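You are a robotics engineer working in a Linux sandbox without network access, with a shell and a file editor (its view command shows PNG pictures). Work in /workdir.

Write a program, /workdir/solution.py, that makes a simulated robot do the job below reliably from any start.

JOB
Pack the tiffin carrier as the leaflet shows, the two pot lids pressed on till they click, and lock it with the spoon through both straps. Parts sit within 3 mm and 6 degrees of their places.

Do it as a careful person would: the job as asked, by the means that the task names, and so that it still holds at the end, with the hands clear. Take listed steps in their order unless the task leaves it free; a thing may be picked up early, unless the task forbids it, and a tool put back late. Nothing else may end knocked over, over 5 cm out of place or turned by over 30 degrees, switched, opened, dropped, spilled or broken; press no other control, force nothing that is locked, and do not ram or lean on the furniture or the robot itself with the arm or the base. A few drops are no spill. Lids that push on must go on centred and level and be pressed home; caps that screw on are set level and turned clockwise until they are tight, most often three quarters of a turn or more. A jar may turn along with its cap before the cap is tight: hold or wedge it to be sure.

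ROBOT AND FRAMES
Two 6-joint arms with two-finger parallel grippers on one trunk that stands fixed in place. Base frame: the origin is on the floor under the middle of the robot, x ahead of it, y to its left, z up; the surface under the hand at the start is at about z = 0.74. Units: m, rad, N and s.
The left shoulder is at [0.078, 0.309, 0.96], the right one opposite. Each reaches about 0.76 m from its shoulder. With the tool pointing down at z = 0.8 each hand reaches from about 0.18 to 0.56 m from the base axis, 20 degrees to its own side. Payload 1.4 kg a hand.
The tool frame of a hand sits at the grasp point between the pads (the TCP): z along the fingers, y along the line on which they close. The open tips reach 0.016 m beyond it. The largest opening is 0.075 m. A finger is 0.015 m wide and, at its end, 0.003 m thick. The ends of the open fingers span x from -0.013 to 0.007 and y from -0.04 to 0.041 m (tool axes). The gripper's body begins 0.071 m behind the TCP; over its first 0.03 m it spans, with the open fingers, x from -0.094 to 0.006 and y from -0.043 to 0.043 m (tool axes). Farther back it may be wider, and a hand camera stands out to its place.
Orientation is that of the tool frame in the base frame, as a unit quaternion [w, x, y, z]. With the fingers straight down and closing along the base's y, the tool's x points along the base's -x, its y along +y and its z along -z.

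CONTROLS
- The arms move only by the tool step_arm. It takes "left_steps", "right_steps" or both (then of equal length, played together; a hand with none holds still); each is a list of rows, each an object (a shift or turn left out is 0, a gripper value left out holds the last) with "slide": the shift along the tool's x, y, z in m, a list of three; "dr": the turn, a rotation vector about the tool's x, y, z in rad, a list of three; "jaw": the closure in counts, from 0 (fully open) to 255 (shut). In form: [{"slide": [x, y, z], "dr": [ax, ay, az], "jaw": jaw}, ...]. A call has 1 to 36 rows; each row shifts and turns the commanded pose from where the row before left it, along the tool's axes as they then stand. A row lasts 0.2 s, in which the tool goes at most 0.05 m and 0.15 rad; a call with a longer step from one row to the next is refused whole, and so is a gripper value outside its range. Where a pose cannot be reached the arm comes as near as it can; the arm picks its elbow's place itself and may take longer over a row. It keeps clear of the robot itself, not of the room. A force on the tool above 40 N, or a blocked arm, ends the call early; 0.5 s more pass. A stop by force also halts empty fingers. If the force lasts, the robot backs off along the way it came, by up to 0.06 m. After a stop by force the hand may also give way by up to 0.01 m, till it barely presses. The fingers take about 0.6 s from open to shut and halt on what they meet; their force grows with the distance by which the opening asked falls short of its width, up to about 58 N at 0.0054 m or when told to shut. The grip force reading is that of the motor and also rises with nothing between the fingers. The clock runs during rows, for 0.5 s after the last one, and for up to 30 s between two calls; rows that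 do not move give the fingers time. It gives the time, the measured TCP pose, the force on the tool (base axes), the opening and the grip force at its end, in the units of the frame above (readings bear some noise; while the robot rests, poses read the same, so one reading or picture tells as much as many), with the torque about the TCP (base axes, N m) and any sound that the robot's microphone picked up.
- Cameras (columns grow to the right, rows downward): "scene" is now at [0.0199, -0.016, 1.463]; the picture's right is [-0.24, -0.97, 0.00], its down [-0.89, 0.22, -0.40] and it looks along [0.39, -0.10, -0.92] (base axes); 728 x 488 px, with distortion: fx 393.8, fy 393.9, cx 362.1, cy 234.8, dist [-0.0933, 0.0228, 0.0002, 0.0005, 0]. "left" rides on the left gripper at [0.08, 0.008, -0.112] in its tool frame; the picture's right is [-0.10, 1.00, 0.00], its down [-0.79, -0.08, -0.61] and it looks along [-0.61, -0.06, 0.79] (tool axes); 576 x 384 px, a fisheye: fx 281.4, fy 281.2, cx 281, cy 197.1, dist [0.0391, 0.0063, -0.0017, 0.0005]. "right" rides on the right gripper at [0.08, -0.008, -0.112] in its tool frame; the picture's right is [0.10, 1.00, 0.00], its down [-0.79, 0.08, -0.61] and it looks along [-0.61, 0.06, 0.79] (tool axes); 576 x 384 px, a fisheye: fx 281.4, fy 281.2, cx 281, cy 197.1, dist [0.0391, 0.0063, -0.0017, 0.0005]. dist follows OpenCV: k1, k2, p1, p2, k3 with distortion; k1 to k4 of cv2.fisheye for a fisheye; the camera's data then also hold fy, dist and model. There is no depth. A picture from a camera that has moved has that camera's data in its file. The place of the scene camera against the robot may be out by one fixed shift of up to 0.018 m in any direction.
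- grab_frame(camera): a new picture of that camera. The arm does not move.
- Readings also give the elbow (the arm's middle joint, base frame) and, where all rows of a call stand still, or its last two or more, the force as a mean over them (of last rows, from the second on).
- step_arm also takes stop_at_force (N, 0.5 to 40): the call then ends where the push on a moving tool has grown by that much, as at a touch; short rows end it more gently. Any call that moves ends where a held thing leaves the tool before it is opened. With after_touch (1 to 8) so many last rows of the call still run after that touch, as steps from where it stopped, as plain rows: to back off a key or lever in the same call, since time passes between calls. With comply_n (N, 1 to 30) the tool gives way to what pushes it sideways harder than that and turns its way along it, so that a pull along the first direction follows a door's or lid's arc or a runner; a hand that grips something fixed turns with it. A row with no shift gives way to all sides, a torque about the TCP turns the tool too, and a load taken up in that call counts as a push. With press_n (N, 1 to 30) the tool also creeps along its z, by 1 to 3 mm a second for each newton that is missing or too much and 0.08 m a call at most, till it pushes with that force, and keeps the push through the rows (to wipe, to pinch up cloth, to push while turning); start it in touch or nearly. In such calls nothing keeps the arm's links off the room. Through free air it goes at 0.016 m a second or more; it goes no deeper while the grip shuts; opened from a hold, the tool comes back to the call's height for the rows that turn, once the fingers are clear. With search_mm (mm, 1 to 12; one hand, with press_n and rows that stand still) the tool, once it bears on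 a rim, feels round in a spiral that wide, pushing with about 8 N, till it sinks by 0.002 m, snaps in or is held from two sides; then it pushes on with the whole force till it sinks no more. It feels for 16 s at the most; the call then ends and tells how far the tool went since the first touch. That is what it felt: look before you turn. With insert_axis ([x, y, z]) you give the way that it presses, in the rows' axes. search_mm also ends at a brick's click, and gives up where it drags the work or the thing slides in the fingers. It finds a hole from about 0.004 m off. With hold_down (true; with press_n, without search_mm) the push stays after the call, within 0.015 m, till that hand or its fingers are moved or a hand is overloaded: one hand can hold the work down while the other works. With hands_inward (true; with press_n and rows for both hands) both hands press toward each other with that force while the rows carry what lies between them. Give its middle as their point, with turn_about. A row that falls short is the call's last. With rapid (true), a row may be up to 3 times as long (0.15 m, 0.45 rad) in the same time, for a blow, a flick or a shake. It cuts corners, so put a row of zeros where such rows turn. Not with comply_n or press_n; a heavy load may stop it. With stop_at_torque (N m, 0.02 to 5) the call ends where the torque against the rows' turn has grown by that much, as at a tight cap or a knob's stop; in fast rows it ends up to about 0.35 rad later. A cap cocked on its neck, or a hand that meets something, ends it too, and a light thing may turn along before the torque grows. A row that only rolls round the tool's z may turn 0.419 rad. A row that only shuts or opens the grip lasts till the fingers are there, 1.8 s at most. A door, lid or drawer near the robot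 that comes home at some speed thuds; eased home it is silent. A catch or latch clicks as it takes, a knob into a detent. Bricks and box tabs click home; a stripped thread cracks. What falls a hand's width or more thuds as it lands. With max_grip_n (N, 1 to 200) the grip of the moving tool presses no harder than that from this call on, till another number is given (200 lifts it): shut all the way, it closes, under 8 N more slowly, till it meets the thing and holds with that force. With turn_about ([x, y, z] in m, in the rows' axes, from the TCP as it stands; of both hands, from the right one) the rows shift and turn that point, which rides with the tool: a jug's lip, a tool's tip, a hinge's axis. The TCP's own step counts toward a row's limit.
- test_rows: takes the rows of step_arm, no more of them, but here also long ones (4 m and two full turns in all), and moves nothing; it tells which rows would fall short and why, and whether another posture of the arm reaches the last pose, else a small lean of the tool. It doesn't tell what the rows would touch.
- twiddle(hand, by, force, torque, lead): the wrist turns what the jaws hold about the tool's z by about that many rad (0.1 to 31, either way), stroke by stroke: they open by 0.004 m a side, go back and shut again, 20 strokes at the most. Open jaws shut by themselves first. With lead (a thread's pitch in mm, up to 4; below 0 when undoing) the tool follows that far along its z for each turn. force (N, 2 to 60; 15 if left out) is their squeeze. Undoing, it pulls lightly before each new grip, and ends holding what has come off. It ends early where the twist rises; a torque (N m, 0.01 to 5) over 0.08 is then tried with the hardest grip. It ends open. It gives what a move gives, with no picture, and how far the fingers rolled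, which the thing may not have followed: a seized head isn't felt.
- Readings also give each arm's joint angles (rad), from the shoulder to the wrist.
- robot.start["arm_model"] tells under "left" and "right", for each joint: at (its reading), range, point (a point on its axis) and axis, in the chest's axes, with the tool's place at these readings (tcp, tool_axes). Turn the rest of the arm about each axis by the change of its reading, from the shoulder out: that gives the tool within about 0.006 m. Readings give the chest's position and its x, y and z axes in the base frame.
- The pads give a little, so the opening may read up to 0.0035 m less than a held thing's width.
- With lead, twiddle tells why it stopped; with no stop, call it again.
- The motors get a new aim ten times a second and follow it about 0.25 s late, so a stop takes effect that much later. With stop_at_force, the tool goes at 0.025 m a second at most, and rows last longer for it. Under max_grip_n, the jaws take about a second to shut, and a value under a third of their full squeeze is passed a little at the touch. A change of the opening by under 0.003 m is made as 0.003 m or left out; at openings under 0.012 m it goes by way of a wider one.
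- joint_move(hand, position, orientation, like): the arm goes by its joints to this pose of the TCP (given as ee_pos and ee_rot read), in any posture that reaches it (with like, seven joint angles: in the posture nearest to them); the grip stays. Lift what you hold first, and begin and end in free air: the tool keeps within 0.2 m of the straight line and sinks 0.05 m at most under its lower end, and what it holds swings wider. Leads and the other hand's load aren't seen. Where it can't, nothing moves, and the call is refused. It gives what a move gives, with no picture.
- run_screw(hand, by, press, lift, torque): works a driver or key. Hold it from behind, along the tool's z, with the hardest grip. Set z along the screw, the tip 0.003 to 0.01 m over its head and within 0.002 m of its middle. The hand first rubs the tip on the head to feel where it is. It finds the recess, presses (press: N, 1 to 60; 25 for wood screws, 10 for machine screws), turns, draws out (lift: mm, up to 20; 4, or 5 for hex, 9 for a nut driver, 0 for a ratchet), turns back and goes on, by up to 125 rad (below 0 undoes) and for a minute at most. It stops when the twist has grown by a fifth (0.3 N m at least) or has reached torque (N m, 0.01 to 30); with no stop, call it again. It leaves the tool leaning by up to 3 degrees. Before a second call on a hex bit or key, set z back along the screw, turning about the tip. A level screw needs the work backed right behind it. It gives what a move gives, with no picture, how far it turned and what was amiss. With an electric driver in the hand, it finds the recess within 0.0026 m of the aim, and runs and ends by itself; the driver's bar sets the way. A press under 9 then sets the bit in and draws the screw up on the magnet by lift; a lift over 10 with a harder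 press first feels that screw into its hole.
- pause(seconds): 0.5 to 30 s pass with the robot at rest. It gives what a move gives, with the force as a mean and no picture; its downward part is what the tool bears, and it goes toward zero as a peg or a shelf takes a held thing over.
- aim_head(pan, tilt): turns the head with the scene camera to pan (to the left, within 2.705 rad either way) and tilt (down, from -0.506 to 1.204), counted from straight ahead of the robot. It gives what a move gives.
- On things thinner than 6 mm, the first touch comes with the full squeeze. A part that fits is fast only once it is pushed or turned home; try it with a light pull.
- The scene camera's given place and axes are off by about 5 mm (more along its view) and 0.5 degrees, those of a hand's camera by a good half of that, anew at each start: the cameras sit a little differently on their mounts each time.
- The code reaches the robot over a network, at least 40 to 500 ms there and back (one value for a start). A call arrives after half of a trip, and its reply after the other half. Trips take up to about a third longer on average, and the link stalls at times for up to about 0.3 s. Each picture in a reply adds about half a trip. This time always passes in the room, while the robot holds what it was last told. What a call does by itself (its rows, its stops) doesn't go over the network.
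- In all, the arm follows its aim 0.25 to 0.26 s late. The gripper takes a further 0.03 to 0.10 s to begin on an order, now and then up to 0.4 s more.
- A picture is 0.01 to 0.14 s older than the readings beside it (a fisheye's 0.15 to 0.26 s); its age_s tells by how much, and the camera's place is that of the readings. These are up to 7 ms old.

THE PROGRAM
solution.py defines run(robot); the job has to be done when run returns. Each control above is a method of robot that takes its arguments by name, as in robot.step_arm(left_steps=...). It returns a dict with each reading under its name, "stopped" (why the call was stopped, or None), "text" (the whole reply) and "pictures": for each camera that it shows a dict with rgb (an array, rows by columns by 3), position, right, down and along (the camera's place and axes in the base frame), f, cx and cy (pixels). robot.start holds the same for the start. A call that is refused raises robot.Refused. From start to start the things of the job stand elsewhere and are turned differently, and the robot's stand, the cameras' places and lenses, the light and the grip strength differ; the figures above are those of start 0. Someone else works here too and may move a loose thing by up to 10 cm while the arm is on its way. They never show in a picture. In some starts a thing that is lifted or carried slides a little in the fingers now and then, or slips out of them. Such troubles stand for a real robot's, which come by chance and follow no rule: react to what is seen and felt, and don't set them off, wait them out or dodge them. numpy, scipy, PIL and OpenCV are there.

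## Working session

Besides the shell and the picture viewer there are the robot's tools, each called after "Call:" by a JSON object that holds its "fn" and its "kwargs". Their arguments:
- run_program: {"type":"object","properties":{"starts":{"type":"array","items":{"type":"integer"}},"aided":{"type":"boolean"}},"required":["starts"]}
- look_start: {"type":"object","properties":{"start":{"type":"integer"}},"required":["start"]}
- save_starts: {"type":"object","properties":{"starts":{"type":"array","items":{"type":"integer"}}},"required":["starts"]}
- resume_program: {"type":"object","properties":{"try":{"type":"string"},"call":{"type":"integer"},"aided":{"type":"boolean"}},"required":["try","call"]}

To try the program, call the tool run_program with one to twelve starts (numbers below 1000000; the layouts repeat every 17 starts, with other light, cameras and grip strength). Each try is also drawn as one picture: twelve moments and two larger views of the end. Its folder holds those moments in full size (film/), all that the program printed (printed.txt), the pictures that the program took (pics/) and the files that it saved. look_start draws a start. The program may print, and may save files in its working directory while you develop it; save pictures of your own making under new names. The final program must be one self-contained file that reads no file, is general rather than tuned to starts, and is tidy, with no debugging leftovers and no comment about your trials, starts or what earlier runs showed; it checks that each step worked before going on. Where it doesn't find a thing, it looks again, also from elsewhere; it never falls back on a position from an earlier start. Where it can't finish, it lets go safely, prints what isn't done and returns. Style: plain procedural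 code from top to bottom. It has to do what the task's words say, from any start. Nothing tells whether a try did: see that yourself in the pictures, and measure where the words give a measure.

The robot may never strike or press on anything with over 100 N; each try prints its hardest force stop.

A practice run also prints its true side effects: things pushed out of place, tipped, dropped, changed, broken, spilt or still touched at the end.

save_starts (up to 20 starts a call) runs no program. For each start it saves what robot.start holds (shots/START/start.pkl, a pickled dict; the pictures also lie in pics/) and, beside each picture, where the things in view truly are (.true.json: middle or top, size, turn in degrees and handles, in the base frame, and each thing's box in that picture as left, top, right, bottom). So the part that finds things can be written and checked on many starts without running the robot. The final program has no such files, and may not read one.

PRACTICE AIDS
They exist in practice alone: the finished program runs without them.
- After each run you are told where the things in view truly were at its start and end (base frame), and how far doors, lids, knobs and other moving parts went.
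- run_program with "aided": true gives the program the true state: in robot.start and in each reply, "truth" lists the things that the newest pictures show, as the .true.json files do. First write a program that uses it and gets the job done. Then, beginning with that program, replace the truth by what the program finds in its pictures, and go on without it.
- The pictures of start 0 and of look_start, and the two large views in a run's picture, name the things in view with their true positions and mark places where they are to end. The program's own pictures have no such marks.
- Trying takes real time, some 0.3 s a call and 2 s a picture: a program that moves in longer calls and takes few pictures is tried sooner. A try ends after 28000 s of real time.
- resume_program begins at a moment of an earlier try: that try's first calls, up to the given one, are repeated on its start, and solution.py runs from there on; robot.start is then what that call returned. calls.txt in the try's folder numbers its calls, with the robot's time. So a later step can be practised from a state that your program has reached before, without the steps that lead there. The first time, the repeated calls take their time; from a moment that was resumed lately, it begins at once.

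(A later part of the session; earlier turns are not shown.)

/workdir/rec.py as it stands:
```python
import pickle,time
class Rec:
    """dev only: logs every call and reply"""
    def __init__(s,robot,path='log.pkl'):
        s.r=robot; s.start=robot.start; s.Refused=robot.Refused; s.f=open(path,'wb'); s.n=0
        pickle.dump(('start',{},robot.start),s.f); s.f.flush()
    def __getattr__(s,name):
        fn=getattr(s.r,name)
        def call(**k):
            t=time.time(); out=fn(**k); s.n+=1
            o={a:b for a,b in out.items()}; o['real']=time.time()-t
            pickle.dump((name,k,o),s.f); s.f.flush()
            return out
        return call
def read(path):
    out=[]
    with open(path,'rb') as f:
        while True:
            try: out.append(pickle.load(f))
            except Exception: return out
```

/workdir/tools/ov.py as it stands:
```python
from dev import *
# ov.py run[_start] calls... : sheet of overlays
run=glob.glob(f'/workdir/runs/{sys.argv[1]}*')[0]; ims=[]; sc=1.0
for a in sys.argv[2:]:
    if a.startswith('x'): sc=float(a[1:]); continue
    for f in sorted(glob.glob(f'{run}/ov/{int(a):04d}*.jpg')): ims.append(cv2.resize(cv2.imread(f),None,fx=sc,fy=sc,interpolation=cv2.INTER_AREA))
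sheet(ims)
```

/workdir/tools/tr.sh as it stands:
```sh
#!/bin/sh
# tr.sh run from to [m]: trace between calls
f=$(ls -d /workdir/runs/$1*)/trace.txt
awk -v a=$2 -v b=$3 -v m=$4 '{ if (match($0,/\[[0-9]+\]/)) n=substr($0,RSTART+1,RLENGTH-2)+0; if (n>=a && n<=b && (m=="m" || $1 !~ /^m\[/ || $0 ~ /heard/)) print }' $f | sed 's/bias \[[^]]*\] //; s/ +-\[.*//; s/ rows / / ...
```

View /workdir/runs/028_start99/film.png

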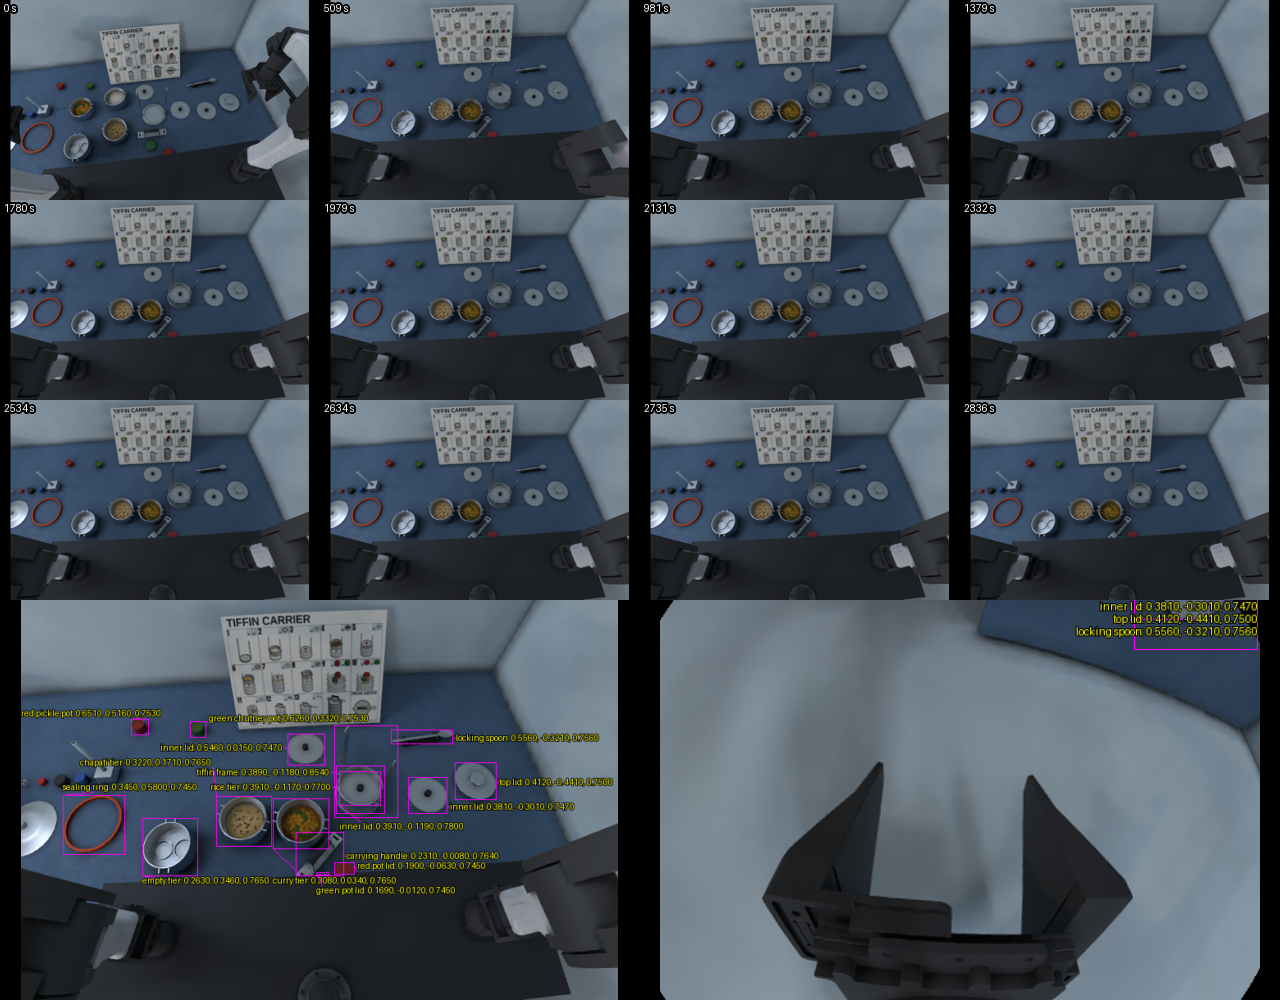

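```bash
cd /workdir/runs; sed -n 244,270p 028_start99/trace.txt | cut -c1-220; sed -n 195,206p 028_start99/calls.txt | cut -c1-250; for r in 86 92 101; do grep -A12 "left the tool" 028_start$r/trace.txt | grep -E "Mishap|REENTER|=====" | cut -c1-150; done
```

```text
===== curry tier right 0.2 lean 16 [-13.9  53.5  50.7] rice tier [ 386.4 -120.4]
   m[187] t=392 w654 c47 l rows 32 miss [3 2 -0 5 4 -2] bias [0 -0 -2 1 1 1] w 74.9 F [0.9 1.0 0.2]
   m[189] t=402 w665 c47 r rows 44 miss [-0 -2 0 2 -4 2] bias [-1 -1 1 -1 1 -1] w 19.4 F [0.9 -0.1 1.4]
   p[190] right inn3:1.00/18
   m[191] t=405 w670 c47 r rows 8 miss [-2 -1 -2 0 4 -2] bias [-1 -0 1 -2 2 -1] w 19.4 F [-0.3 0.1 0.9]
   p[192] right curr:0.88/9
   m[193] t=408 w676 c47 r rows 8 miss [0 -3 8 -6 -1 1] bias [-1 0 1 -2 0 -0] w 19.4 F [0.8 0.3 1.0]
   p[194] right 
   m[195] t=409 w681 c47 r rows 3 miss [0 -2 8 -6 -1 2] bias [-1 1 -2 0 0 -1] w 3.2 F [0.4 -0.5 2.3]
   p[196] right curr:0.74/3
   m[197] t=412 w687 c48 r rows 6 miss [-0 -0 -16 10 2 0] bias [-1 1 -2 0 0 -1] w 3.2 F [0.9 0.7 -2.6]
   m[198] t=414 w692 c48 r rows 11 miss [0 -1 -7 -3 1 -0] bias [-1 1 -1 0 0 -1] w 3.2 F [1.1 0.3 -3.6]
   p[199] right curr:0.79/0
Mishap: the right hand was stopped: stopped in row 5 (right hand): the held thing left the tool; the commanded pose is now the measured one.
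   m[203] t=420 w701 c48 r rows 3 miss [442 196 98 -344 -53 -293] bias [-1 1 1 1 0 -1] w 15.8 F [0.5 0.3 0.1]
   m[204] t=423 w704 c48 r rows 14 miss [-1 8 -6 7 0 1] bias [-1 1 1 1 0 -1] w 15.8 F [-1.8 -2.5 -1.6]
   m[205] t=431 w713 c48 r rows 35 miss [2 -6 16 -11 2 -2] bias [-1 -1 3 -1 0 -1] w 74.9 F [0.2 -1.0 1.6]
 == checkpoint errand at call 205
   p[206] scene hane!:0.08/0 frae:0.90/0 ricr:0.95/0 curr!:0.05/1 inn1:0.58/0 gred!:0.00/0
  REENTER[206] curry tier scene moved [-75 -22] turned -8
  REENTER[206] handle scene moved [-64 -9] turned 47
   p[207] scene frae:0.91/0 ricr:0.94/0 inn1:0.60/0
   m[208] t=438 w724 c50 r rows 20 miss [-1 -2 7 -17 0 4] bias [-1 1 -0 1 -0 0] w 74.9 F [-2.9 1.6 -1.2]
   p[209] right frae:0.89/2 ricr:0.92/0 inn1:0.76/0
   m[210] t=441 w729 c50 r rows 10 miss [-3 2 -3 5 -2 -4] bias [-1 1 -2 4 -0 -1] w 74.9 F [1.8 -0.4 1.8]
   p[211] right ricr:0.97/0 frae:0.92/1 inn1:0.64/0
   m[212] t=446 w734 c50 r rows 16 miss [1 1 3 -195 -1 -1] bias [0 0 -1 2 0 0] w 74.9 F [-3.4 -1.4 -2.5]
195 409.3 s step_arm
196 409.4 s grab_frame
197 411.6 s step_arm
198 414.4 s step_arm
199 414.6 s grab_frame
200 416.6 s step_arm
201 417.5 s joint_move
202 418.4 s joint_move
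203 419.9 s step_arm
204 423.4 s step_arm
205 431.1 s step_arm
206 431.3 s grab_frame
Mishap: the right hand was stopped: stopped in row 4 (right hand): the held thing left the tool; the commanded pose is now the measured one.
  REENTER[210] curry tier scene moved [-44 50] turned -31
===== curry tier right 0.2 lean 16 [24.7 49.4 50.7] rice tier [ 410.  -181.7]
Mishap: the right hand was stopped: stopped in row 7 (right hand): the held thing left the tool; the commanded pose is now the measured one.
===== inner lid 1 right 0.5 lean 8 [ 1.3  0.  20.9] rice tier [351. -89.]
Mishap: the right hand was stopped: stopped in row 6 (right hand): the held thing left the tool; the commanded pose is now the measured one.
===== spoon right 1.4 lean 16 [74.5 -0.   7.7] frame [ 418.4 -214.5]
```

```bash
cd /workdir/tools; export OMP_NUM_THREADS=1; python - <<'E'
from dev import *
L=read('/workdir/runs/028_start99/log.pkl')
for i,(n,k,o) in enumerate(L):
    if 197<=i<=204 and n!='grab_frame':
        print(i,n,len(k.get('right_steps',[])),o['t'],np.round(o['right_ee_pos'],3),o['right_gripper_width'],o.get('heard'),o.get('stopped'))
        if i==200:
            print(o['text'][:900])
            for r in k['right_steps'][:8]: print(np.round(r.get('slide',0),4),np.round(r.get('dr',0),3))
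E
python ov.py 028_start99 x0.8 196 199 206 209
```

```text
197 step_arm 6 411.6 [0.35 0.04 0.8 ] 0.0032 None None
198 step_arm 11 414.4 [0.35 0.04 0.86] 0.0032 None None
200 step_arm 30 416.6 [0.32 0.05 0.94] 0.0 None stopped in row 5 (right hand): the held thing left the tool; the commanded pose is now the measured one
t: 416.6
left_ee_pos: [0.0872, 0.5275, 1.0783]
left_ee_rot: [0.186, -0.642, 0.725, 0.167]
left_force: [0.1, 0.3, 1.0]
left_moment: [0.04, -0.01, -0.03]
left_gripper_width: 0.0749
left_grasp_force: 0.0
left_joint angles: [-1.449, -0.38, 0.0, 1.763, 1.255, 1.574, 0.0]
left_elbow: [0.0509, 0.2228, 1.2051]
right_ee_pos: [0.322, 0.0487, 0.9375]
right_ee_rot: [-0.131, 0.746, -0.646, -0.099]
right_force: [0.4, -0.4, -1.9]
right_moment: [0.03, 0.0, 0.07]
right_gripper_width: 0.0
right_grasp_force: 40.5
right_joint angles: [0.929, 0.504, 0.0, 1.353, 1.005, 1.395, -0.761]
right_elbow: [0.1482, -0.1819, 1.1909]
right joints allow a turn about the tool's z of: [2.967, -1.222]
chest position: [-0.0, 0.0001, 0.96]
chest axes: [[1.0, 0.0, 0.0], [0.0, 1.0, 0.0], [0.0, 0.0, 1.0]]
head pan, tilt: [-0.051, 1.1]
stopped in row 5 (right hand): the held thing left the tool; the commanded pose is now the measu
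[-0.01  0.   -0.01] [0.01 0.   0.01]
[-0.01  0.01 -0.01] [ 0.   -0.    0.02]
[-0.01  0.01 -0.02] [0.   0.   0.03]
[-0.01  0.01 -0.02] [0.   0.   0.03]
[-0.01  0.01 -0.02] [0.   0.   0.03]
[-0.01  0.01 -0.02] [0.   0.   0.03]
[-0.    0.01 -0.02] [0.   0.   0.03]
[-0.    0.01 -0.02] [0.   0.   0.03]
201 joint_move 0 417.5 [0.32 0.05 0.94] 0.0 None None
202 joint_move 0 418.4 [0.33 0.05 0.94] 0.0 None None
203 step_arm 3 419.9 [0.33 0.05 0.94] 0.0158 None None
204 step_arm 14 423.4 [0.33 0.05 0.99] 0.0158 None None
```

View /workdir/view/a.png

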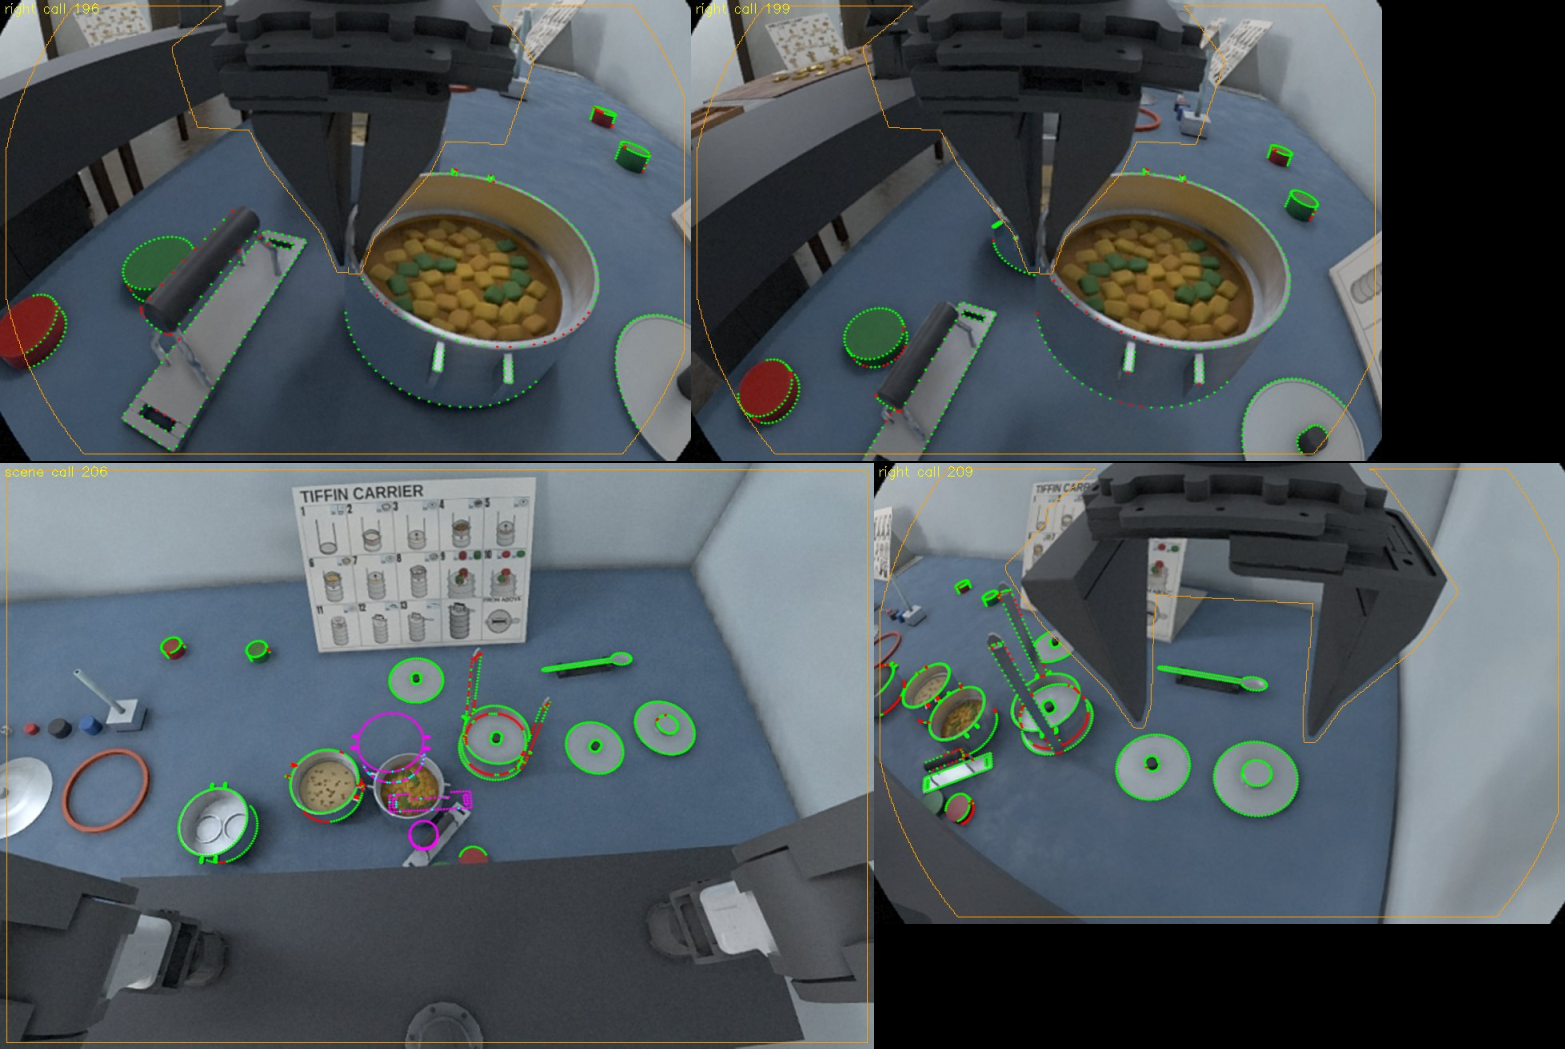

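```bash
cd /workdir/runs; for r in 97 101 88 100 98; do echo "== $r"; grep -E "^Mishap|BLOCKED|=====" 028_start$r/trace.txt | grep -B1 -E "Mishap|BLOCKED" | grep -v '^--' | cut -c1-125; done
```

```text
== 97
===== inner lid 1 right 0.5 lean 8 [ 1.3  0.  20.9] rice tier [ 393.1 -130.8]
  BLOCKED[109] inner lid 1 @rice  0,44: [-3.6 0.9 5.6 0.4 0.6 0.0] +-[0.1 0.1 0.3 0.3 0.3]
===== curry tier left 0.4 lean 16 [-30.4  46.1  50.7] table [460.  60.]
Mishap: the curry tier is not where it was.
===== inner lid 2 right 0.3 lean 16 [-2.5  0.  20.7] curry tier [ 393.8 -131.7]
  BLOCKED[226] inner lid 2 @curry 0,44: [-0.2 -1.2 5.2 -1.9 0.0 -0.0] +-[0.2 0.1 0.2 0.1 0.2]
===== red lid right 6.3 lean 46 [-6.5  0.  16.3] red pot [ 411.7 -148.7]
  BLOCKED[496] red lid @red p 0,19: [0.5 3.4 5.6 1.0 0.5 0.0] +-[1.0 0.3 0.3 0.3 0.5]
  BLOCKED[512] red lid @red p 1,19: [0.5 3.3 5.4 1.1 1.4 0.0] +-[1.1 0.4 0.3 0.3 0.5]
  BLOCKED[525] red lid @red p -1,19: [-1.3 1.5 5.7 1.3 0.7 0.0] +-[1.2 0.5 0.4 0.4 0.5]
  BLOCKED[534] red lid @red p 0,19: [-0.3 2.0 5.1 1.2 0.3 0.0] +-[1.0 0.4 0.3 0.4 0.4]
  BLOCKED[547] red lid @red p 0,19: [-1.0 1.2 5.8 1.2 -0.1 -0.0] +-[1.2 0.8 0.8 0.8 0.8]
  BLOCKED[559] red lid @red p 3,19: [-1.0 0.9 5.4 0.6 0.4 0.0] +-[1.4 0.9 0.9 0.9 1.0]
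  BLOCKED[568] red lid @red p -3,19: [-1.0 0.7 5.7 0.4 0.3 0.0] +-[1.5 0.8 0.8 0.8 0.9]
  BLOCKED[576] red lid @red p -2,19: [-0.7 2.2 5.4 1.3 0.3 0.0] +-[1.4 0.7 0.6 0.6 0.7]
  BLOCKED[587] red lid @red p 2,19: [-0.9 3.1 4.7 1.4 -0.0 -0.0] +-[1.0 0.4 0.3 0.4 0.5]
  BLOCKED[600] red lid @red p 2,19: [-0.9 1.4 5.3 0.6 -0.1 -0.0] +-[1.4 1.0 0.9 1.0 1.0]
  BLOCKED[608] red lid @red p -2,19: [-1.0 0.7 5.4 0.6 0.0 0.0] +-[2.0 1.4 1.7 1.4 2.1]
  BLOCKED[620] red lid @red p 0,19: [-1.2 2.1 5.4 0.9 0.2 0.0] +-[2.5 1.8 2.3 1.8 2.8]
Mishap: the red lid does not go in.
===== red lid right 1.7 lean 16 [ 2.5  0.  18.7] red pot [ 413.7 -149.7]
  BLOCKED[676] red lid @red p 0,19: [-1.1 -0.4 4.9 -0.1 0.5 -0.0] +-[0.2 0.2 0.7 1.1 0.7]
  BLOCKED[685] red lid @red p 1,19: [-2.2 0.3 5.1 -0.3 1.6 -0.0] +-[0.2 0.2 0.7 1.1 0.8]
  BLOCKED[695] red lid @red p -1,19: [-2.1 0.5 5.4 -0.3 1.7 -0.0] +-[0.2 0.2 0.7 1.1 0.9]
  BLOCKED[704] red lid @red p 0,19: [0.3 1.1 4.8 -0.6 0.6 -0.0] +-[0.2 0.2 0.7 1.0 0.9]
  BLOCKED[716] red lid @red p 0,19: [-2.1 0.6 5.4 0.4 0.9 0.0] +-[0.3 0.2 0.8 1.0 1.2]
===== handle right 0.4 lean 20 [-2.5  1.8 47.5] frame [ 396.5 -131.8]
  BLOCKED[827] handle @frame 0,220: [-0.5 0.6 10.1 0.4 0.6 -0.3] +-[0.4 0.2 0.8 0.2 0.6]
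  BLOCKED[835] handle @frame 1,220: [-0.7 0.9 11.0 1.0 0.7 -0.5] +-[0.4 0.2 0.9 0.3 0.7]
  BLOCKED[857] handle @frame -1,220: [-4.1 1.4 13.0 -0.1 2.0 -0.7] +-[0.4 0.3 0.8 0.2 0.6]
Mishap: the handle cannot be lined up.
  BLOCKED[879] handle @table 340,0: [9.9 2.7 4.8 -0.3 -1.6 0.4] +-[1.0 0.9 0.8 0.2 0.4]
===== handle right 0.1 lean 16 [-2.5  0.  47.7] frame [ 395.7 -131.4]
  BLOCKED[924] handle @frame 0,220: [-0.5 0.0 10.1 0.6 0.0 -0.3] +-[0.4 0.2 0.8 0.2 0.5]
===== spoon right 4.1 lean 9 [70.7 -0.6  7.9] frame [ 385.7 -141.3]
  BLOCKED[1046] spoon @frame 37,208: [7.0 -0.2 -1.2 -0.4 -1.0 -0.1] +-[1.0 1.0 1.1 0.8 0.6]
== 101
===== chapati tier right 0.5 lean 16 [-13.9  53.5  50.7] curry tier [ 429.9 -205.6]
Mishap: the chapati tier is not where it was.
===== red lid right 6.5 lean 50 [-6.9  0.  15.8] red pot [ 443.4 -227.7]
  BLOCKED[470] red lid @red p 0,19: [0.5 2.2 10.0 2.8 -0.9 -0.0] +-[1.5 0.9 0.2 0.4 0.5]
  BLOCKED[489] red lid @red p 1,19: [-0.5 0.4 7.5 2.3 0.2 0.0] +-[1.8 1.1 0.7 0.8 0.8]
  BLOCKED[500] red lid @red p -1,19: [1.0 0.8 10.2 1.1 0.2 0.0] +-[2.3 1.1 0.5 0.6 0.7]
  BLOCKED[516] red lid @red p 0,19: [0.0 -0.8 11.0 2.1 -0.6 -0.0] +-[2.8 1.3 0.6 0.6 0.7]
  BLOCKED[534] red lid @red p 0,19: [-0.6 -1.3 11.0 2.2 0.3 0.0] +-[2.3 1.1 0.8 0.8 0.9]
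  BLOCKED[556] red lid @red p 3,19: [0.7 -3.0 11.5 -0.1 -1.4 0.0] +-[2.7 1.4 0.3 0.4 0.6]
Mishap: the red lid cannot be lined up.
===== red lid right 2.8 lean 8 [ 1.3  0.  18.9] red pot [ 445.2 -231.7]
  BLOCKED[621] red lid @red p 0,19: [-1.8 0.3 6.1 3.1 -0.5 -0.0] +-[0.3 0.2 0.7 0.7 0.8]
===== spoon right 10.7 lean 11 [70.7 -1.2  7.8] frame [ 417.3 -216.2]
  BLOCKED[790] spoon @frame 147,208: [7.2 -0.7 -0.9 -0.8 -1.4 -0.0] +-[1.0 0.8 0.8 0.7 0.3]
  BLOCKED[842] spoon @frame 14,210: [3.7 -0.3 -0.4 -0.3 -0.7 0.0] +-[0.3 0.3 0.3 0.7 0.2]
  BLOCKED[858] spoon @frame 14,212: [2.0 0.6 -2.6 -0.1 -0.5 -0.3] +-[0.3 0.2 0.3 0.7 0.2]
  BLOCKED[863] spoon @frame 14,208: [9.0 -0.8 1.1 -0.3 -0.1 0.1] +-[0.7 0.5 0.5 0.7 0.3]
  BLOCKED[875] spoon @frame 14,210: [2.9 -1.1 -0.7 -0.4 -0.5 -0.0] +-[0.3 0.3 0.4 0.7 0.2]
  BLOCKED[884] spoon @frame 14,210: [12.9 0.7 0.0 -0.4 -0.7 -0.0] +-[0.6 0.4 0.5 0.9 0.3]
  BLOCKED[905] spoon @frame 14,214: [12.0 -0.8 -2.5 0.2 -0.9 -0.2] +-[0.6 0.5 0.3 0.7 0.2]
Mishap: the right hand was stopped: stopped in row 6 (right hand): the held thing left the tool; the commanded pose is now th
===== spoon right 1.4 lean 16 [74.5 -0.   7.7] frame [ 418.4 -214.5]
  BLOCKED[949] spoon @frame 27,208: [6.8 0.3 1.3 0.2 0.2 -0.1] +-[0.8 0.7 0.7 0.5 0.2]
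  BLOCKED[970] spoon @frame 27,210: [6.6 -0.6 -0.9 -0.3 0.2 0.3] +-[0.8 0.7 0.6 0.4 0.2]
  BLOCKED[997] spoon @frame 27,207: [10.5 -0.9 -2.6 0.2 -1.7 -0.0] +-[1.1 1.1 1.0 0.5 0.4]
  BLOCKED[1028] spoon @frame 27,208: [4.1 -0.6 0.6 -0.0 0.1 -0.1] +-[0.3 0.2 0.2 0.6 0.2]
  BLOCKED[1054] spoon @frame 27,208: [9.6 -0.1 -2.8 -0.5 -1.2 -0.2] +-[1.1 0.9 1.0 0.7 0.4]
  BLOCKED[1083] spoon @frame 27,212: [8.5 -0.8 -1.0 -0.5 -0.2 0.1] +-[0.7 0.5 1.2 0.7 0.8]
  BLOCKED[1112] spoon @frame 27,205: [8.0 0.2 3.3 -0.3 0.6 -0.1] +-[0.6 0.5 0.6 0.7 0.2]
  BLOCKED[1141] spoon @frame 27,206: [7.3 -1.0 -2.2 0.1 -0.6 -0.2] +-[0.7 0.6 0.7 0.8 0.4]
  BLOCKED[1168] spoon @frame 27,211: [8.6 -0.8 -0.8 -0.1 -0.6 0.2] +-[0.5 0.3 0.4 0.7 0.2]
  BLOCKED[1212] spoon @frame 14,211: [2.5 1.5 -0.1 0.4 -0.3 0.1] +-[0.3 0.2 0.2 0.6 0.2]
  BLOCKED[1217] spoon @frame 14,213: [7.2 0.8 -2.9 0.5 0.4 0.2] +-[0.7 0.6 0.4 0.7 0.2]
  BLOCKED[1229] spoon @frame 14,209: [1.4 1.4 -1.1 -0.7 -0.3 -0.0] +-[0.3 0.2 0.2 0.6 0.2]
  BLOCKED[1241] spoon @frame 14,211: [1.2 -0.3 -0.6 -0.8 0.4 0.2] +-[0.3 0.2 0.2 0.6 0.2]
== 88
===== rice tier right 0.4 lean 16 [24.7 49.4 50.7] frame [ 384.7 -120.9]
Mishap: the carrier is not where it was.
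===== inner lid 1 right 4.8 lean 46 [-6.5  0.  18.3] rice tier [ 392.8 -129.9]
  BLOCKED[227] inner lid 1 @rice  0,44: [-2.8 0.1 6.8 -0.7 1.0 -0.0] +-[0.3 0.1 0.1 0.1 0.1]
===== green lid right 1.0 lean 8 [-1.3  0.  18.9] green pot [ 375.9 -110.5]
  BLOCKED[629] green lid @green 0,19: [-0.6 0.2 8.4 0.1 -0.4 -0.0] +-[0.6 0.2 0.7 0.5 0.7]
  BLOCKED[635] green lid @green 1,19: [-1.0 -1.0 8.2 -0.2 0.0 -0.0] +-[0.6 0.2 0.7 0.5 0.7]
  BLOCKED[645] green lid @green -1,19: [-0.8 0.8 8.7 -0.4 -0.8 0.0] +-[0.6 0.2 0.7 0.5 0.7]
  BLOCKED[655] green lid @green 0,19: [-1.3 -0.1 8.9 0.2 -0.3 -0.0] +-[0.6 0.2 0.7 0.5 0.6]
===== spoon right 4.6 lean 9 [70.7 -0.6  7.9] frame [ 381.5 -138.2]
  BLOCKED[800] spoon @frame 147,208: [8.0 -0.6 -1.7 -0.3 -1.3 -0.3] +-[0.6 0.6 0.5 0.8 0.2]
== 100
===== rice tier left 0.3 lean 16 [13.9 53.5 50.7] table [470.  20.]
Mishap: the rice tier is not where it was.
===== empty tier right 0.3 lean 16 [24.7 49.4 50.7] chapati tier [ 385.7 -119. ]
  BLOCKED[386] empty tier @chapa 0,45: [1.0 -0.8 2.6 -1.0 -1.4 0.4] +-[0.3 0.2 0.3 0.2 0.1]
===== handle right 0.4 lean 20 [-2.5  1.8 47.5] frame [ 384.2 -117.3]
  BLOCKED[628] handle @frame 0,220: [-3.5 0.5 6.9 0.7 0.8 -0.7] +-[0.5 0.2 0.8 0.3 0.7]
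  BLOCKED[639] handle @frame 1,220: [-1.6 0.9 8.3 0.8 -3.0 -0.5] +-[0.5 0.2 0.7 0.2 0.7]
  BLOCKED[661] handle @frame -1,220: [-2.0 0.6 10.2 0.9 0.4 -1.1] +-[0.5 0.3 0.6 0.2 0.6]
  BLOCKED[671] handle @frame 0,220: [-3.8 0.8 11.2 0.7 1.2 -0.1] +-[0.4 0.3 0.6 0.2 0.6]
===== spoon right 10.3 lean 33 [76.8 -1.1  6.6] frame [ 373.8 -126.8]
  BLOCKED[809] spoon @frame 14,208: [3.0 1.8 0.1 -0.4 1.0 0.2] +-[0.3 0.2 0.2 0.4 0.1]
== 98
===== green lid right 1.0 lean 0 [ 0.  0. 19.] green pot [ 410.6 -117.7]
  BLOCKED[563] green lid @green 0,19: [-0.8 0.3 4.5 0.3 -0.2 -0.0] +-[0.4 0.2 0.6 0.5 0.6]
===== spoon right 9.2 lean 11 [70.7 -1.2  7.8] frame [ 414.1 -147.6]
  BLOCKED[736] spoon @frame 147,208: [7.7 -1.3 -4.0 -0.6 -1.2 -0.3] +-[0.9 0.7 0.7 0.7 0.3]
  BLOCKED[763] spoon @frame 147,210: [7.8 -0.8 -3.1 -0.4 -1.4 0.1] +-[0.9 0.8 0.8 0.7 0.3]
  BLOCKED[792] spoon @frame 147,207: [7.1 -0.6 -2.9 -0.4 -0.9 -0.3] +-[1.0 0.8 0.8 0.7 0.4]
  BLOCKED[820] spoon @frame 147,208: [7.5 -1.4 -2.8 -0.5 -1.4 0.1] +-[1.0 0.8 0.8 0.7 0.3]
  BLOCKED[847] spoon @frame 147,208: [7.0 -0.3 -3.4 -0.6 -1.2 -0.3] +-[0.9 0.9 0.8 0.7 0.3]
  BLOCKED[936] spoon @frame 14,212: [3.3 1.1 -2.6 -0.7 -0.3 0.1] +-[0.3 0.3 0.3 0.7 0.2]
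  BLOCKED[972] spoon @frame 14,214: [4.3 1.0 -4.2 -0.4 -0.7 -0.1] +-[0.4 0.3 0.3 0.8 0.2]
```

```bash
cd /workdir/tools; ./tr.sh 028_start101 770 912 m | cut -c1-165
```

```text
   m[770] t=1428 w2463 c136 r 3 miss [1 3 -1 -2 0 0] w 25.1 F [-1.8 0.1 0.3]
   p[771] left hane:0.62/1 topd:0.72/0 frae!:0.39/0 spon:0.70/0
   p[772] scene hane!:0.36/0 spon:0.89/0 topd:0.97/0 frae:0.77/0
   p[773] right spon:0.86/0 frae:0.77/0
  step[773] spoon @frame 157,208: [-0.4 0.7 -1.6 -0.6 0.5 0.3]
   m[774] t=1430 w2472 c136 r 3 miss [-3 5 0 -1 -3 -1] w 25.1 F [0.6 -1.3 -1.8]
   m[775] t=1432 w2474 c136 r 3 miss [-1 4 -1 -0 -1 2] w 25.1 F [-0.2 -0.1 -0.2]
   m[776] t=1433 w2476 c136 r 3 miss [0 -1 0 -1 -0 2] w 25.1 F [0.4 -0.9 -0.1]
   p[777] left hane:0.60/0 topd:0.73/0 frae!:0.25/0 spon:0.71/0
   p[778] scene hane!:0.37/0 topd:0.94/0 spon:0.90/1 frae:0.78/0
   p[779] right spon:0.86/0 frae:0.76/0
   m[780] t=1436 w2483 c137 r 3 miss [3 -0 0 3 5 1] w 25.1 F [-2.0 -0.6 -2.6]
   m[781] t=1437 w2485 c137 r 3 miss [-1 -1 -1 -5 -1 2] w 25.1 F [-0.4 0.3 0.0]
   m[782] t=1439 w2486 c137 r 3 miss [-3 0 1 1 -1 0] w 25.1 F [1.6 -1.0 -0.8]
   p[783] left hane:0.57/0 topd:0.71/0 frae!:0.43/0 spon:0.71/0
   p[784] scene hane!:0.37/0 topd:0.95/0 spon:0.86/0 frae:0.80/0
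   p[785] right spon:0.79/0 frae:0.76/0
   m[786] t=1442 w2492 c137 r 3 miss [2 1 -1 -2 -0 1] w 25.1 F [-1.0 -1.0 -0.6]
   p[787] left hane:0.52/0 topd:0.67/0 frae!:0.44/0 spon:0.68/0
   p[788] scene hane!:0.36/0 spon:0.91/1 topd:0.94/0 frae:0.77/0
   p[789] right spon:0.84/0 frae:0.83/0
  aligned[789] spoon @frame 157,208: [0.4 -0.0 -0.3 0.4 0.3 -0.0]
 == checkpoint spoon_hover at call 789
   m[790] t=1445 w2500 c137 r 5 miss [0 -0 -0 27 8 -0] w 25.1 F [-2.9 -1.1 -1.1]
  step[790] spoon @frame 147,208: [7.2 -0.7 -0.9 -0.8 -1.4 -0.0]
  BLOCKED[790] spoon @frame 147,208: [7.2 -0.7 -0.9 -0.8 -1.4 -0.0]
   m[791] t=1447 w2503 c137 r 6 miss [6 -4 4 4 4 7] w 25.1 F [0.6 1.6 1.2]
   p[792] left hane:0.57/0 topd:0.66/0 frae!:0.43/0 spon:0.69/1
   p[793] scene hane!:0.39/0 topd:0.95/0 spon:0.78/0 frae:0.84/0
   p[794] right spon:0.83/0 frae!:0.62/1
   m[795] t=1450 w2513 c137 r 3 miss [2 1 0 -2 2 1] w 25.1 F [0.3 -0.9 -1.1]
   p[796] left hane:0.56/0 topd:0.73/0 frae!:0.41/0 spon:0.62/0
   p[797] scene hane!:0.39/1 topd:0.95/0 spon:0.93/1 frae:0.85/0
   p[798] right spon:0.82/0 frae:0.82/0
  aligned[798] spoon @frame 157,208: [-0.2 0.4 2.5 -0.3 -0.2 0.3]
 == checkpoint spoon_hover at call 798
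   m[799] t=1452 w2520 c138 r 3 miss [4 4 -1 0 1 7] w 25.1 F [-0.9 -0.5 0.1]
   p[800] left hane:0.55/0 topd:0.64/0 frae!:0.44/0 spon:0.72/1
   p[801] scene hane!:0.38/0 topd:0.91/0 spon:0.81/1 frae:0.83/0
   p[802] right spon:0.87/0 frae:0.68/0
  step[802] spoon @frame 147,210: [0.9 -0.4 -2.0 0.0 0.7 -0.2]
  aligned[802] spoon @frame 147,208: [0.9 -0.4 -0.1 0.0 0.7 -0.2]
   m[803] t=1456 w2528 c138 r 5 miss [1 1 -1 7 -2 4] w 25.1 F [-1.1 -0.7 -1.4]
   p[804] left hane:0.54/0 topd:0.72/0 frae!:0.35/0 spon:0.72/1
   p[805] scene hane:0.43/1 topd:0.93/0 spon:0.80/1 frae:0.80/0
   p[806] right spon:0.89/0 frae!:0.78/0
  step[806] spoon @frame 135,210: [1.2 -0.4 -1.0 -0.4 -0.2 -0.3]
  aligned[806] spoon @frame 135,208: [1.2 -0.4 0.9 -0.4 -0.2 -0.3]
   m[807] t=1459 w2535 c138 r 5 miss [-0 1 2 1 -0 4] w 25.1 F [-1.1 -1.7 -0.2]
   p[808] left hane:0.61/0 topd:0.64/0 frae!:0.39/1 spon:0.74/0
   p[809] scene hane:0.44/0 topd:0.93/0 spon:0.73/0 frae:0.81/0
   p[810] right spon:0.89/0 frae!:0.71/0
  step[810] spoon @frame 122,210: [1.3 -0.2 -0.9 -0.6 -0.4 -0.2]
  aligned[810] spoon @frame 122,208: [1.3 -0.2 1.0 -0.6 -0.4 -0.2]
   m[811] t=1462 w2545 c138 r 6 miss [1 0 1 4 2 3] w 25.1 F [-2.1 -1.7 -0.3]
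   p[812] left hane:0.50/0 topd:0.71/0 frae!:0.36/0 spon:0.72/0
   p[813] scene hane!:0.33/0 topd:0.94/0 spon:0.41/0 frae:0.82/0
   p[814] right spon:0.83/0 frae!:0.49/0
  step[814] spoon @frame 104,210: [1.5 -0.7 -0.5 -0.5 -0.5 -0.2]
  aligned[814] spoon @frame 104,208: [1.5 -0.7 1.4 -0.5 -0.5 -0.2]
   m[815] t=1465 w2555 c138 r 6 miss [-0 1 -0 4 -0 4] w 25.1 F [-1.6 -1.3 -0.8]
   p[816] left hane:0.51/0 topd:0.68/0 frae!:0.43/0 spon:0.71/0
   p[817] scene hane!:0.33/0 topd:0.91/0 spon:0.57/0 frae:0.80/0
   p[818] right spon:0.85/0 frae:0.85/4
  step[818] spoon @frame 86,210: [0.6 -1.0 -0.5 -0.3 -0.7 -0.4]
  aligned[818] spoon @frame 86,208: [0.6 -1.0 1.4 -0.3 -0.7 -0.4]
   m[819] t=1469 w2565 c139 r 6 miss [2 2 -2 4 0 6] w 25.1 F [-1.9 -1.0 0.3]
   p[820] left hane:0.49/1 topd:0.69/0 frae!:0.39/0 spon:0.64/0
   p[821] scene hane:0.41/0 topd:0.94/0 spon:0.54/0 frae:0.79/0
   p[822] right spon:0.88/0 hane!:0.69/0 frae:0.84/1
  step[822] spoon @frame 66,210: [0.8 -0.8 -0.8 -0.3 -0.6 -0.3]
  aligned[822] spoon @frame 66,208: [0.8 -0.8 1.1 -0.3 -0.6 -0.3]
   m[823] t=1472 w2574 c139 r 5 miss [-2 5 -4 3 -0 -2] w 25.1 F [-1.9 -0.8 -1.2]
   p[824] left hane:0.50/0 topd:0.67/0 frae!:0.44/0 spon:0.65/0
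   p[825] scene hane!:0.32/0 topd:0.90/0 spon:0.58/1 frae:0.81/0
   p[826] right spon:0.76/0 hane!:0.56/1 frae:0.86/1
  step[826] spoon @frame 52,210: [0.3 1.1 -1.2 -1.1 -0.4 0.4]
  aligned[826] spoon @frame 52,208: [0.3 1.1 0.7 -1.1 -0.4 0.4]
   m[827] t=1475 w2583 c139 r 5 miss [0 1 -1 1 -2 -1] w 25.1 F [-1.2 -0.5 -0.7]
   p[828] left hane:0.42/0 topd:0.64/0 frae!:0.40/0 spon:0.56/0
   p[829] scene hane:0.42/0 topd:0.90/0 spon:0.70/0 frae:0.80/0
   p[830] right spon:0.51/1 hane!:0.65/1 frae:0.89/0
  step[830] spoon @frame 37,210: [0.0 -0.6 -0.6 -0.2 0.1 0.2]
  aligned[830] spoon @frame 37,208: [0.0 -0.6 1.3 -0.2 0.1 0.2]
 == checkpoint spoon_hover at call 830
   m[831] t=1478 w2590 c139 r 4 miss [1 0 -3 8 2 0] w 25.1 F [-2.5 -2.0 0.6]
   p[832] left hane:0.45/0 topd:0.61/0 frae!:0.43/0 spon:0.55/1
   p[833] scene hane!:0.38/0 topd:0.78/0 spon:0.62/0 frae:0.80/0
   p[834] right spon:0.62/1 hane!:0.48/0 frae:0.90/0
  step[834] spoon @frame 27,210: [2.3 0.5 -0.5 -0.5 -0.1 0.2]
  aligned[834] spoon @frame 27,208: [2.3 0.5 1.4 -0.5 -0.1 0.2]
 == checkpoint spoon_hover at call 834
   m[835] t=1482 w2601 c140 r 5 miss [1 -3 1 12 5 1] w 25.1 F [-3.3 -1.0 -0.3]
   p[836] left hane!:0.32/0 topd:0.66/0 frae!:0.37/0 spon:0.48/2
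   p[837] scene hane!:0.30/0 topd:0.79/0 spon:0.72/0 frae:0.79/0
   p[838] right spon:0.51/0 frae:0.86/2
  step[838] spoon @frame 14,210: [3.8 -0.2 -0.4 -0.2 -0.6 -0.2]
   m[839] t=1484 w2610 c140 r 3 miss [-1 -1 2 10 1 1] w 25.1 F [0.7 -1.3 1.8]
   p[840] left hane!:0.32/1 topd:0.60/0 spon:0.54/0 frae!:0.40/0
   p[841] scene hane!:0.30/0 topd:0.77/0 spon:0.75/0 frae:0.78/0
   p[842] right spon:0.58/0 frae:0.88/2
  step[842] spoon @frame 14,210: [3.7 -0.3 -0.4 -0.3 -0.7 0.0]
  BLOCKED[842] spoon @frame 14,210: [3.7 -0.3 -0.4 -0.3 -0.7 0.0]
   m[843] t=1488 w2620 c140 r 7 miss [1 2 -3 -10 2 6] w 25.1 F [2.8 0.6 1.3]
   p[844] left hane!:0.35/0 topd:0.56/0 frae!:0.52/0 spon:0.51/1
   p[845] scene hane:0.48/0 topd:0.84/0 spon:0.49/1 frae:0.81/0
   p[846] right hane!:0.47/0 spon:0.53/1 frae:0.88/4
   m[847] t=1491 w2630 c141 r 4 miss [5 4 3 -9 3 -0] w 25.1 F [2.5 1.2 -0.2]
   p[848] left hane:0.42/1 topd!:0.55/0 frae!:0.37/0 spon:0.50/1
   p[849] scene hane!:0.38/0 topd:0.91/0 spon:0.78/0 frae:0.78/0
   p[850] right spon:0.65/3 frae:0.89/6
  aligned[850] spoon @frame 27,208: [-2.1 -1.1 1.9 0.4 -0.4 -0.3]
 == checkpoint spoon_hover at call 850
   m[851] t=1494 w2639 c141 r 4 miss [0 4 -2 8 1 1] w 25.1 F [-0.7 -0.3 0.2]
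   p[852] left hane!:0.36/1 topd:0.58/0 frae!:0.38/0 spon:0.60/0
   p[853] scene hane!:0.31/0 topd:0.82/0 spon:0.50/1 frae:0.80/0
   p[854] right spon:0.73/2 frae:0.88/2
  step[854] spoon @frame 14,212: [2.1 0.5 -2.4 0.1 -0.5 -0.2]
   m[855] t=1497 w2647 c141 r 3 miss [-1 -0 0 21 10 2] w 25.1 F [-0.6 -0.5 -0.1]
   p[856] left hane!:0.32/1 topd:0.60/0 spon:0.64/0 frae!:0.35/0
   p[857] scene hane!:0.40/0 topd:0.87/0 spon:0.56/1 frae:0.78/0
   p[858] right hane:0.55/4 spon:0.60/1 frae:0.90/1
  step[858] spoon @frame 14,212: [2.0 0.6 -2.6 -0.1 -0.5 -0.3]
  BLOCKED[858] spoon @frame 14,212: [2.0 0.6 -2.6 -0.1 -0.5 -0.3]
   m[859] t=1501 w2657 c141 r 7 miss [1 5 2 -3 6 3] w 25.1 F [2.6 1.1 0.1]
   p[860] left hane!:0.39/1 topd:0.57/0 frae!:0.46/1 spon:0.44/2
   p[861] scene hane:0.42/0 topd:0.92/0 spon:0.82/0 frae:0.78/0
   p[862] right hane!:0.58/0 spon:0.65/2 frae:0.89/4
  aligned[862] spoon @frame 27,208: [-1.1 -0.5 1.8 -0.3 -0.6 -0.1]
 == checkpoint spoon_hover at call 862
   m[863] t=1504 w2666 c142 r 3 miss [1 -10 -1 31 4 2] w 25.1 F [-0.6 0.1 3.0]
  step[863] spoon @frame 14,208: [9.0 -0.8 1.1 -0.3 -0.1 0.1]
  BLOCKED[863] spoon @frame 14,208: [9.0 -0.8 1.1 -0.3 -0.1 0.1]
   m[864] t=1506 w2670 c142 r 6 miss [2 -1 -6 -1 2 3] w 25.1 F [2.7 1.8 0.6]
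   p[865] left hane!:0.38/1 topd:0.57/0 frae!:0.50/0 spon:0.57/1
   p[866] scene hane:0.61/0 topd:0.89/0 spon:0.50/1 frae:0.83/0
   p[867] right hane!:0.51/0 spon:0.67/1 frae:0.88/2
  aligned[867] spoon @frame 27,208: [-3.1 -0.4 1.3 -0.2 0.3 0.2]
 == checkpoint spoon_hover at call 867
   m[868] t=1509 w2679 c142 r 5 miss [3 -3 6 6 2 4] w 25.1 F [-2.8 -0.7 0.0]
   p[869] left hane!:0.35/1 topd!:0.52/0 frae!:0.39/1 spon:0.58/1
   p[870] scene hane!:0.39/0 topd:0.87/0 spon:0.58/0 frae:0.79/0
   p[871] right hane!:0.38/3 spon:0.70/1 frae:0.90/0
  step[871] spoon @frame 14,210: [3.5 -1.1 -0.9 -0.3 -0.7 -0.1]
   m[872] t=1512 w2687 c142 r 3 miss [3 -2 1 12 -0 0] w 25.1 F [0.1 0.5 -0.5]
   p[873] left hane!:0.39/1 topd!:0.54/1 spon:0.57/1 frae!:0.34/0
   p[874] scene hane!:0.33/0 topd:0.85/0 spon:0.75/1 frae:0.77/0
   p[875] right hane!:0.33/1 spon:0.76/1 frae:0.88/2
  step[875] spoon @frame 14,210: [2.9 -1.1 -0.7 -0.4 -0.5 -0.0]
  BLOCKED[875] spoon @frame 14,210: [2.9 -1.1 -0.7 -0.4 -0.5 -0.0]
   m[876] t=1515 w2698 c143 r 7 miss [4 1 3 1 0 6] w 25.1 F [2.2 0.9 0.3]
   p[877] left hane:0.43/0 topd:0.57/0 frae!:0.42/0 spon:0.50/6
   p[878] scene hane:0.50/0 topd:0.90/0 spon:0.57/1 frae:0.78/0
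   SLIP spoon 23 39 [ 4.1  0.3 -2.8 -0.4 -2.6 -0.3]
   p[879] right hane:0.71/2 spon:0.70/0 frae:0.87/7
   m[880] t=1519 w2709 c143 r 5 miss [-1 3 -0 11 3 -1] w 24.7 F [3.0 -0.3 0.1]
   p[881] left hane:0.43/0 topd:0.58/0 frae!:0.42/0 spon:0.51/1
   p[882] scene hane:0.50/0 topd:0.90/0 spon:0.68/2 frae:0.79/0
   p[883] right spon:0.66/2 frae:0.88/9
  aligned[883] spoon @frame 27,208: [1.2 -1.2 2.1 -0.3 -0.8 -0.1]
 == checkpoint spoon_hover at call 883
   m[884] t=1522 w2719 c143 r 4 miss [-0 -11 -2 44 11 5] w 24.7 F [-1.8 -0.2 4.1]
  step[884] spoon @frame 14,210: [12.9 0.7 0.0 -0.4 -0.7 -0.0]
  BLOCKED[884] spoon @frame 14,210: [12.9 0.7 0.0 -0.4 -0.7 -0.0]
   m[885] t=1523 w2722 c144 r 3 miss [2 -0 1 1 8 -1] w 24.7 F [1.7 0.0 0.6]
   p[886] left hane:0.44/0 topd:0.63/0 frae!:0.37/0 spon:0.56/1
   p[887] scene hane!:0.39/1 topd:0.92/0 spon:0.60/0 frae:0.79/0
   p[888] right spon:0.63/2 frae:0.89/3
   m[889] t=1526 w2732 c144 r 3 miss [-1 4 3 -2 0 -2] w 24.7 F [2.5 0.4 0.1]
   p[890] left hane!:0.40/0 topd:0.63/0 spon:0.51/2 frae!:0.36/0
   p[891] scene hane!:0.37/0 topd:0.91/0 spon:0.72/0 frae:0.79/0
   p[892] right spon:0.66/1 hane:0.58/1 frae:0.88/0
   m[893] t=1529 w2742 c144 r 3 miss [1 6 -0 4 1 0] w 24.7 F [2.1 0.0 -1.5]
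   p[894] left hane:0.43/0 topd:0.60/0 spon:0.60/2 frae!:0.40/0
   p[895] scene hane:0.41/0 topd:0.89/0 spon:0.74/1 frae:0.77/0
   p[896] right spon:0.63/1 hane:0.82/0 frae:0.88/1
   m[897] t=1532 w2751 c144 r 3 miss [-0 6 0 3 0 -4] w 24.7 F [2.2 -0.8 -1.7]
   p[898] left hane:0.47/0 topd:0.59/0 spon:0.54/1 frae!:0.41/1
   p[899] scene hane:0.41/0 topd:0.88/0 spon:0.73/0 frae:0.78/0
   p[900] right spon:0.74/2 hane!:0.53/1 frae:0.89/2
   m[901] t=1535 w2759 c145 r 3 miss [-0 4 5 -2 2 -2] w 24.7 F [1.9 0.5 -2.9]
   p[902] left hane:0.44/0 topd:0.59/0 spon:0.63/1 frae!:0.42/0
   p[903] scene hane:0.45/0 topd:0.87/0 spon:0.60/0 frae:0.81/0
   p[904] right spon:0.72/0 hane:0.43/1 frae:0.86/0
  aligned[904] spoon @frame 27,208: [0.3 -1.2 2.9 -0.1 -1.1 -0.5]
 == checkpoint spoon_hover at call 904
   m[905] t=1537 w2766 c145 r 3 miss [1 -0 0 27 4 6] w 24.7 F [1.8 0.0 0.4]
  step[905] spoon @frame 14,214: [12.0 -0.8 -2.5 0.2 -0.9 -0.2]
  BLOCKED[905] spoon @frame 14,214: [12.0 -0.8 -2.5 0.2 -0.9 -0.2]
Mishap: the right hand was stopped: stopped in row 6 (right hand): the held thing left the tool; the commanded pose is now the measured one.
   m[909] t=1543 w2773 c145 r 3 miss [5 -41 -12 16 16 -4] w 16.0 F [0.6 0.7 0.5]
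   m[910] t=1546 w2775 c145 r 13 miss [-2 -7 1 -2 0 1] w 16.0 F [-1.5 -0.2 -1.5]
   m[911] t=1552 w2779 c145 l 22 miss [-1 -16 36 -18 -2 1] w 74.9 F [-2.9 1.1 -3.3]
   m[912] t=1559 w2783 c145 l 34 miss [-1 -4 3 7 1 -2] w 74.9 F [0.4 1.5 0.9]
```

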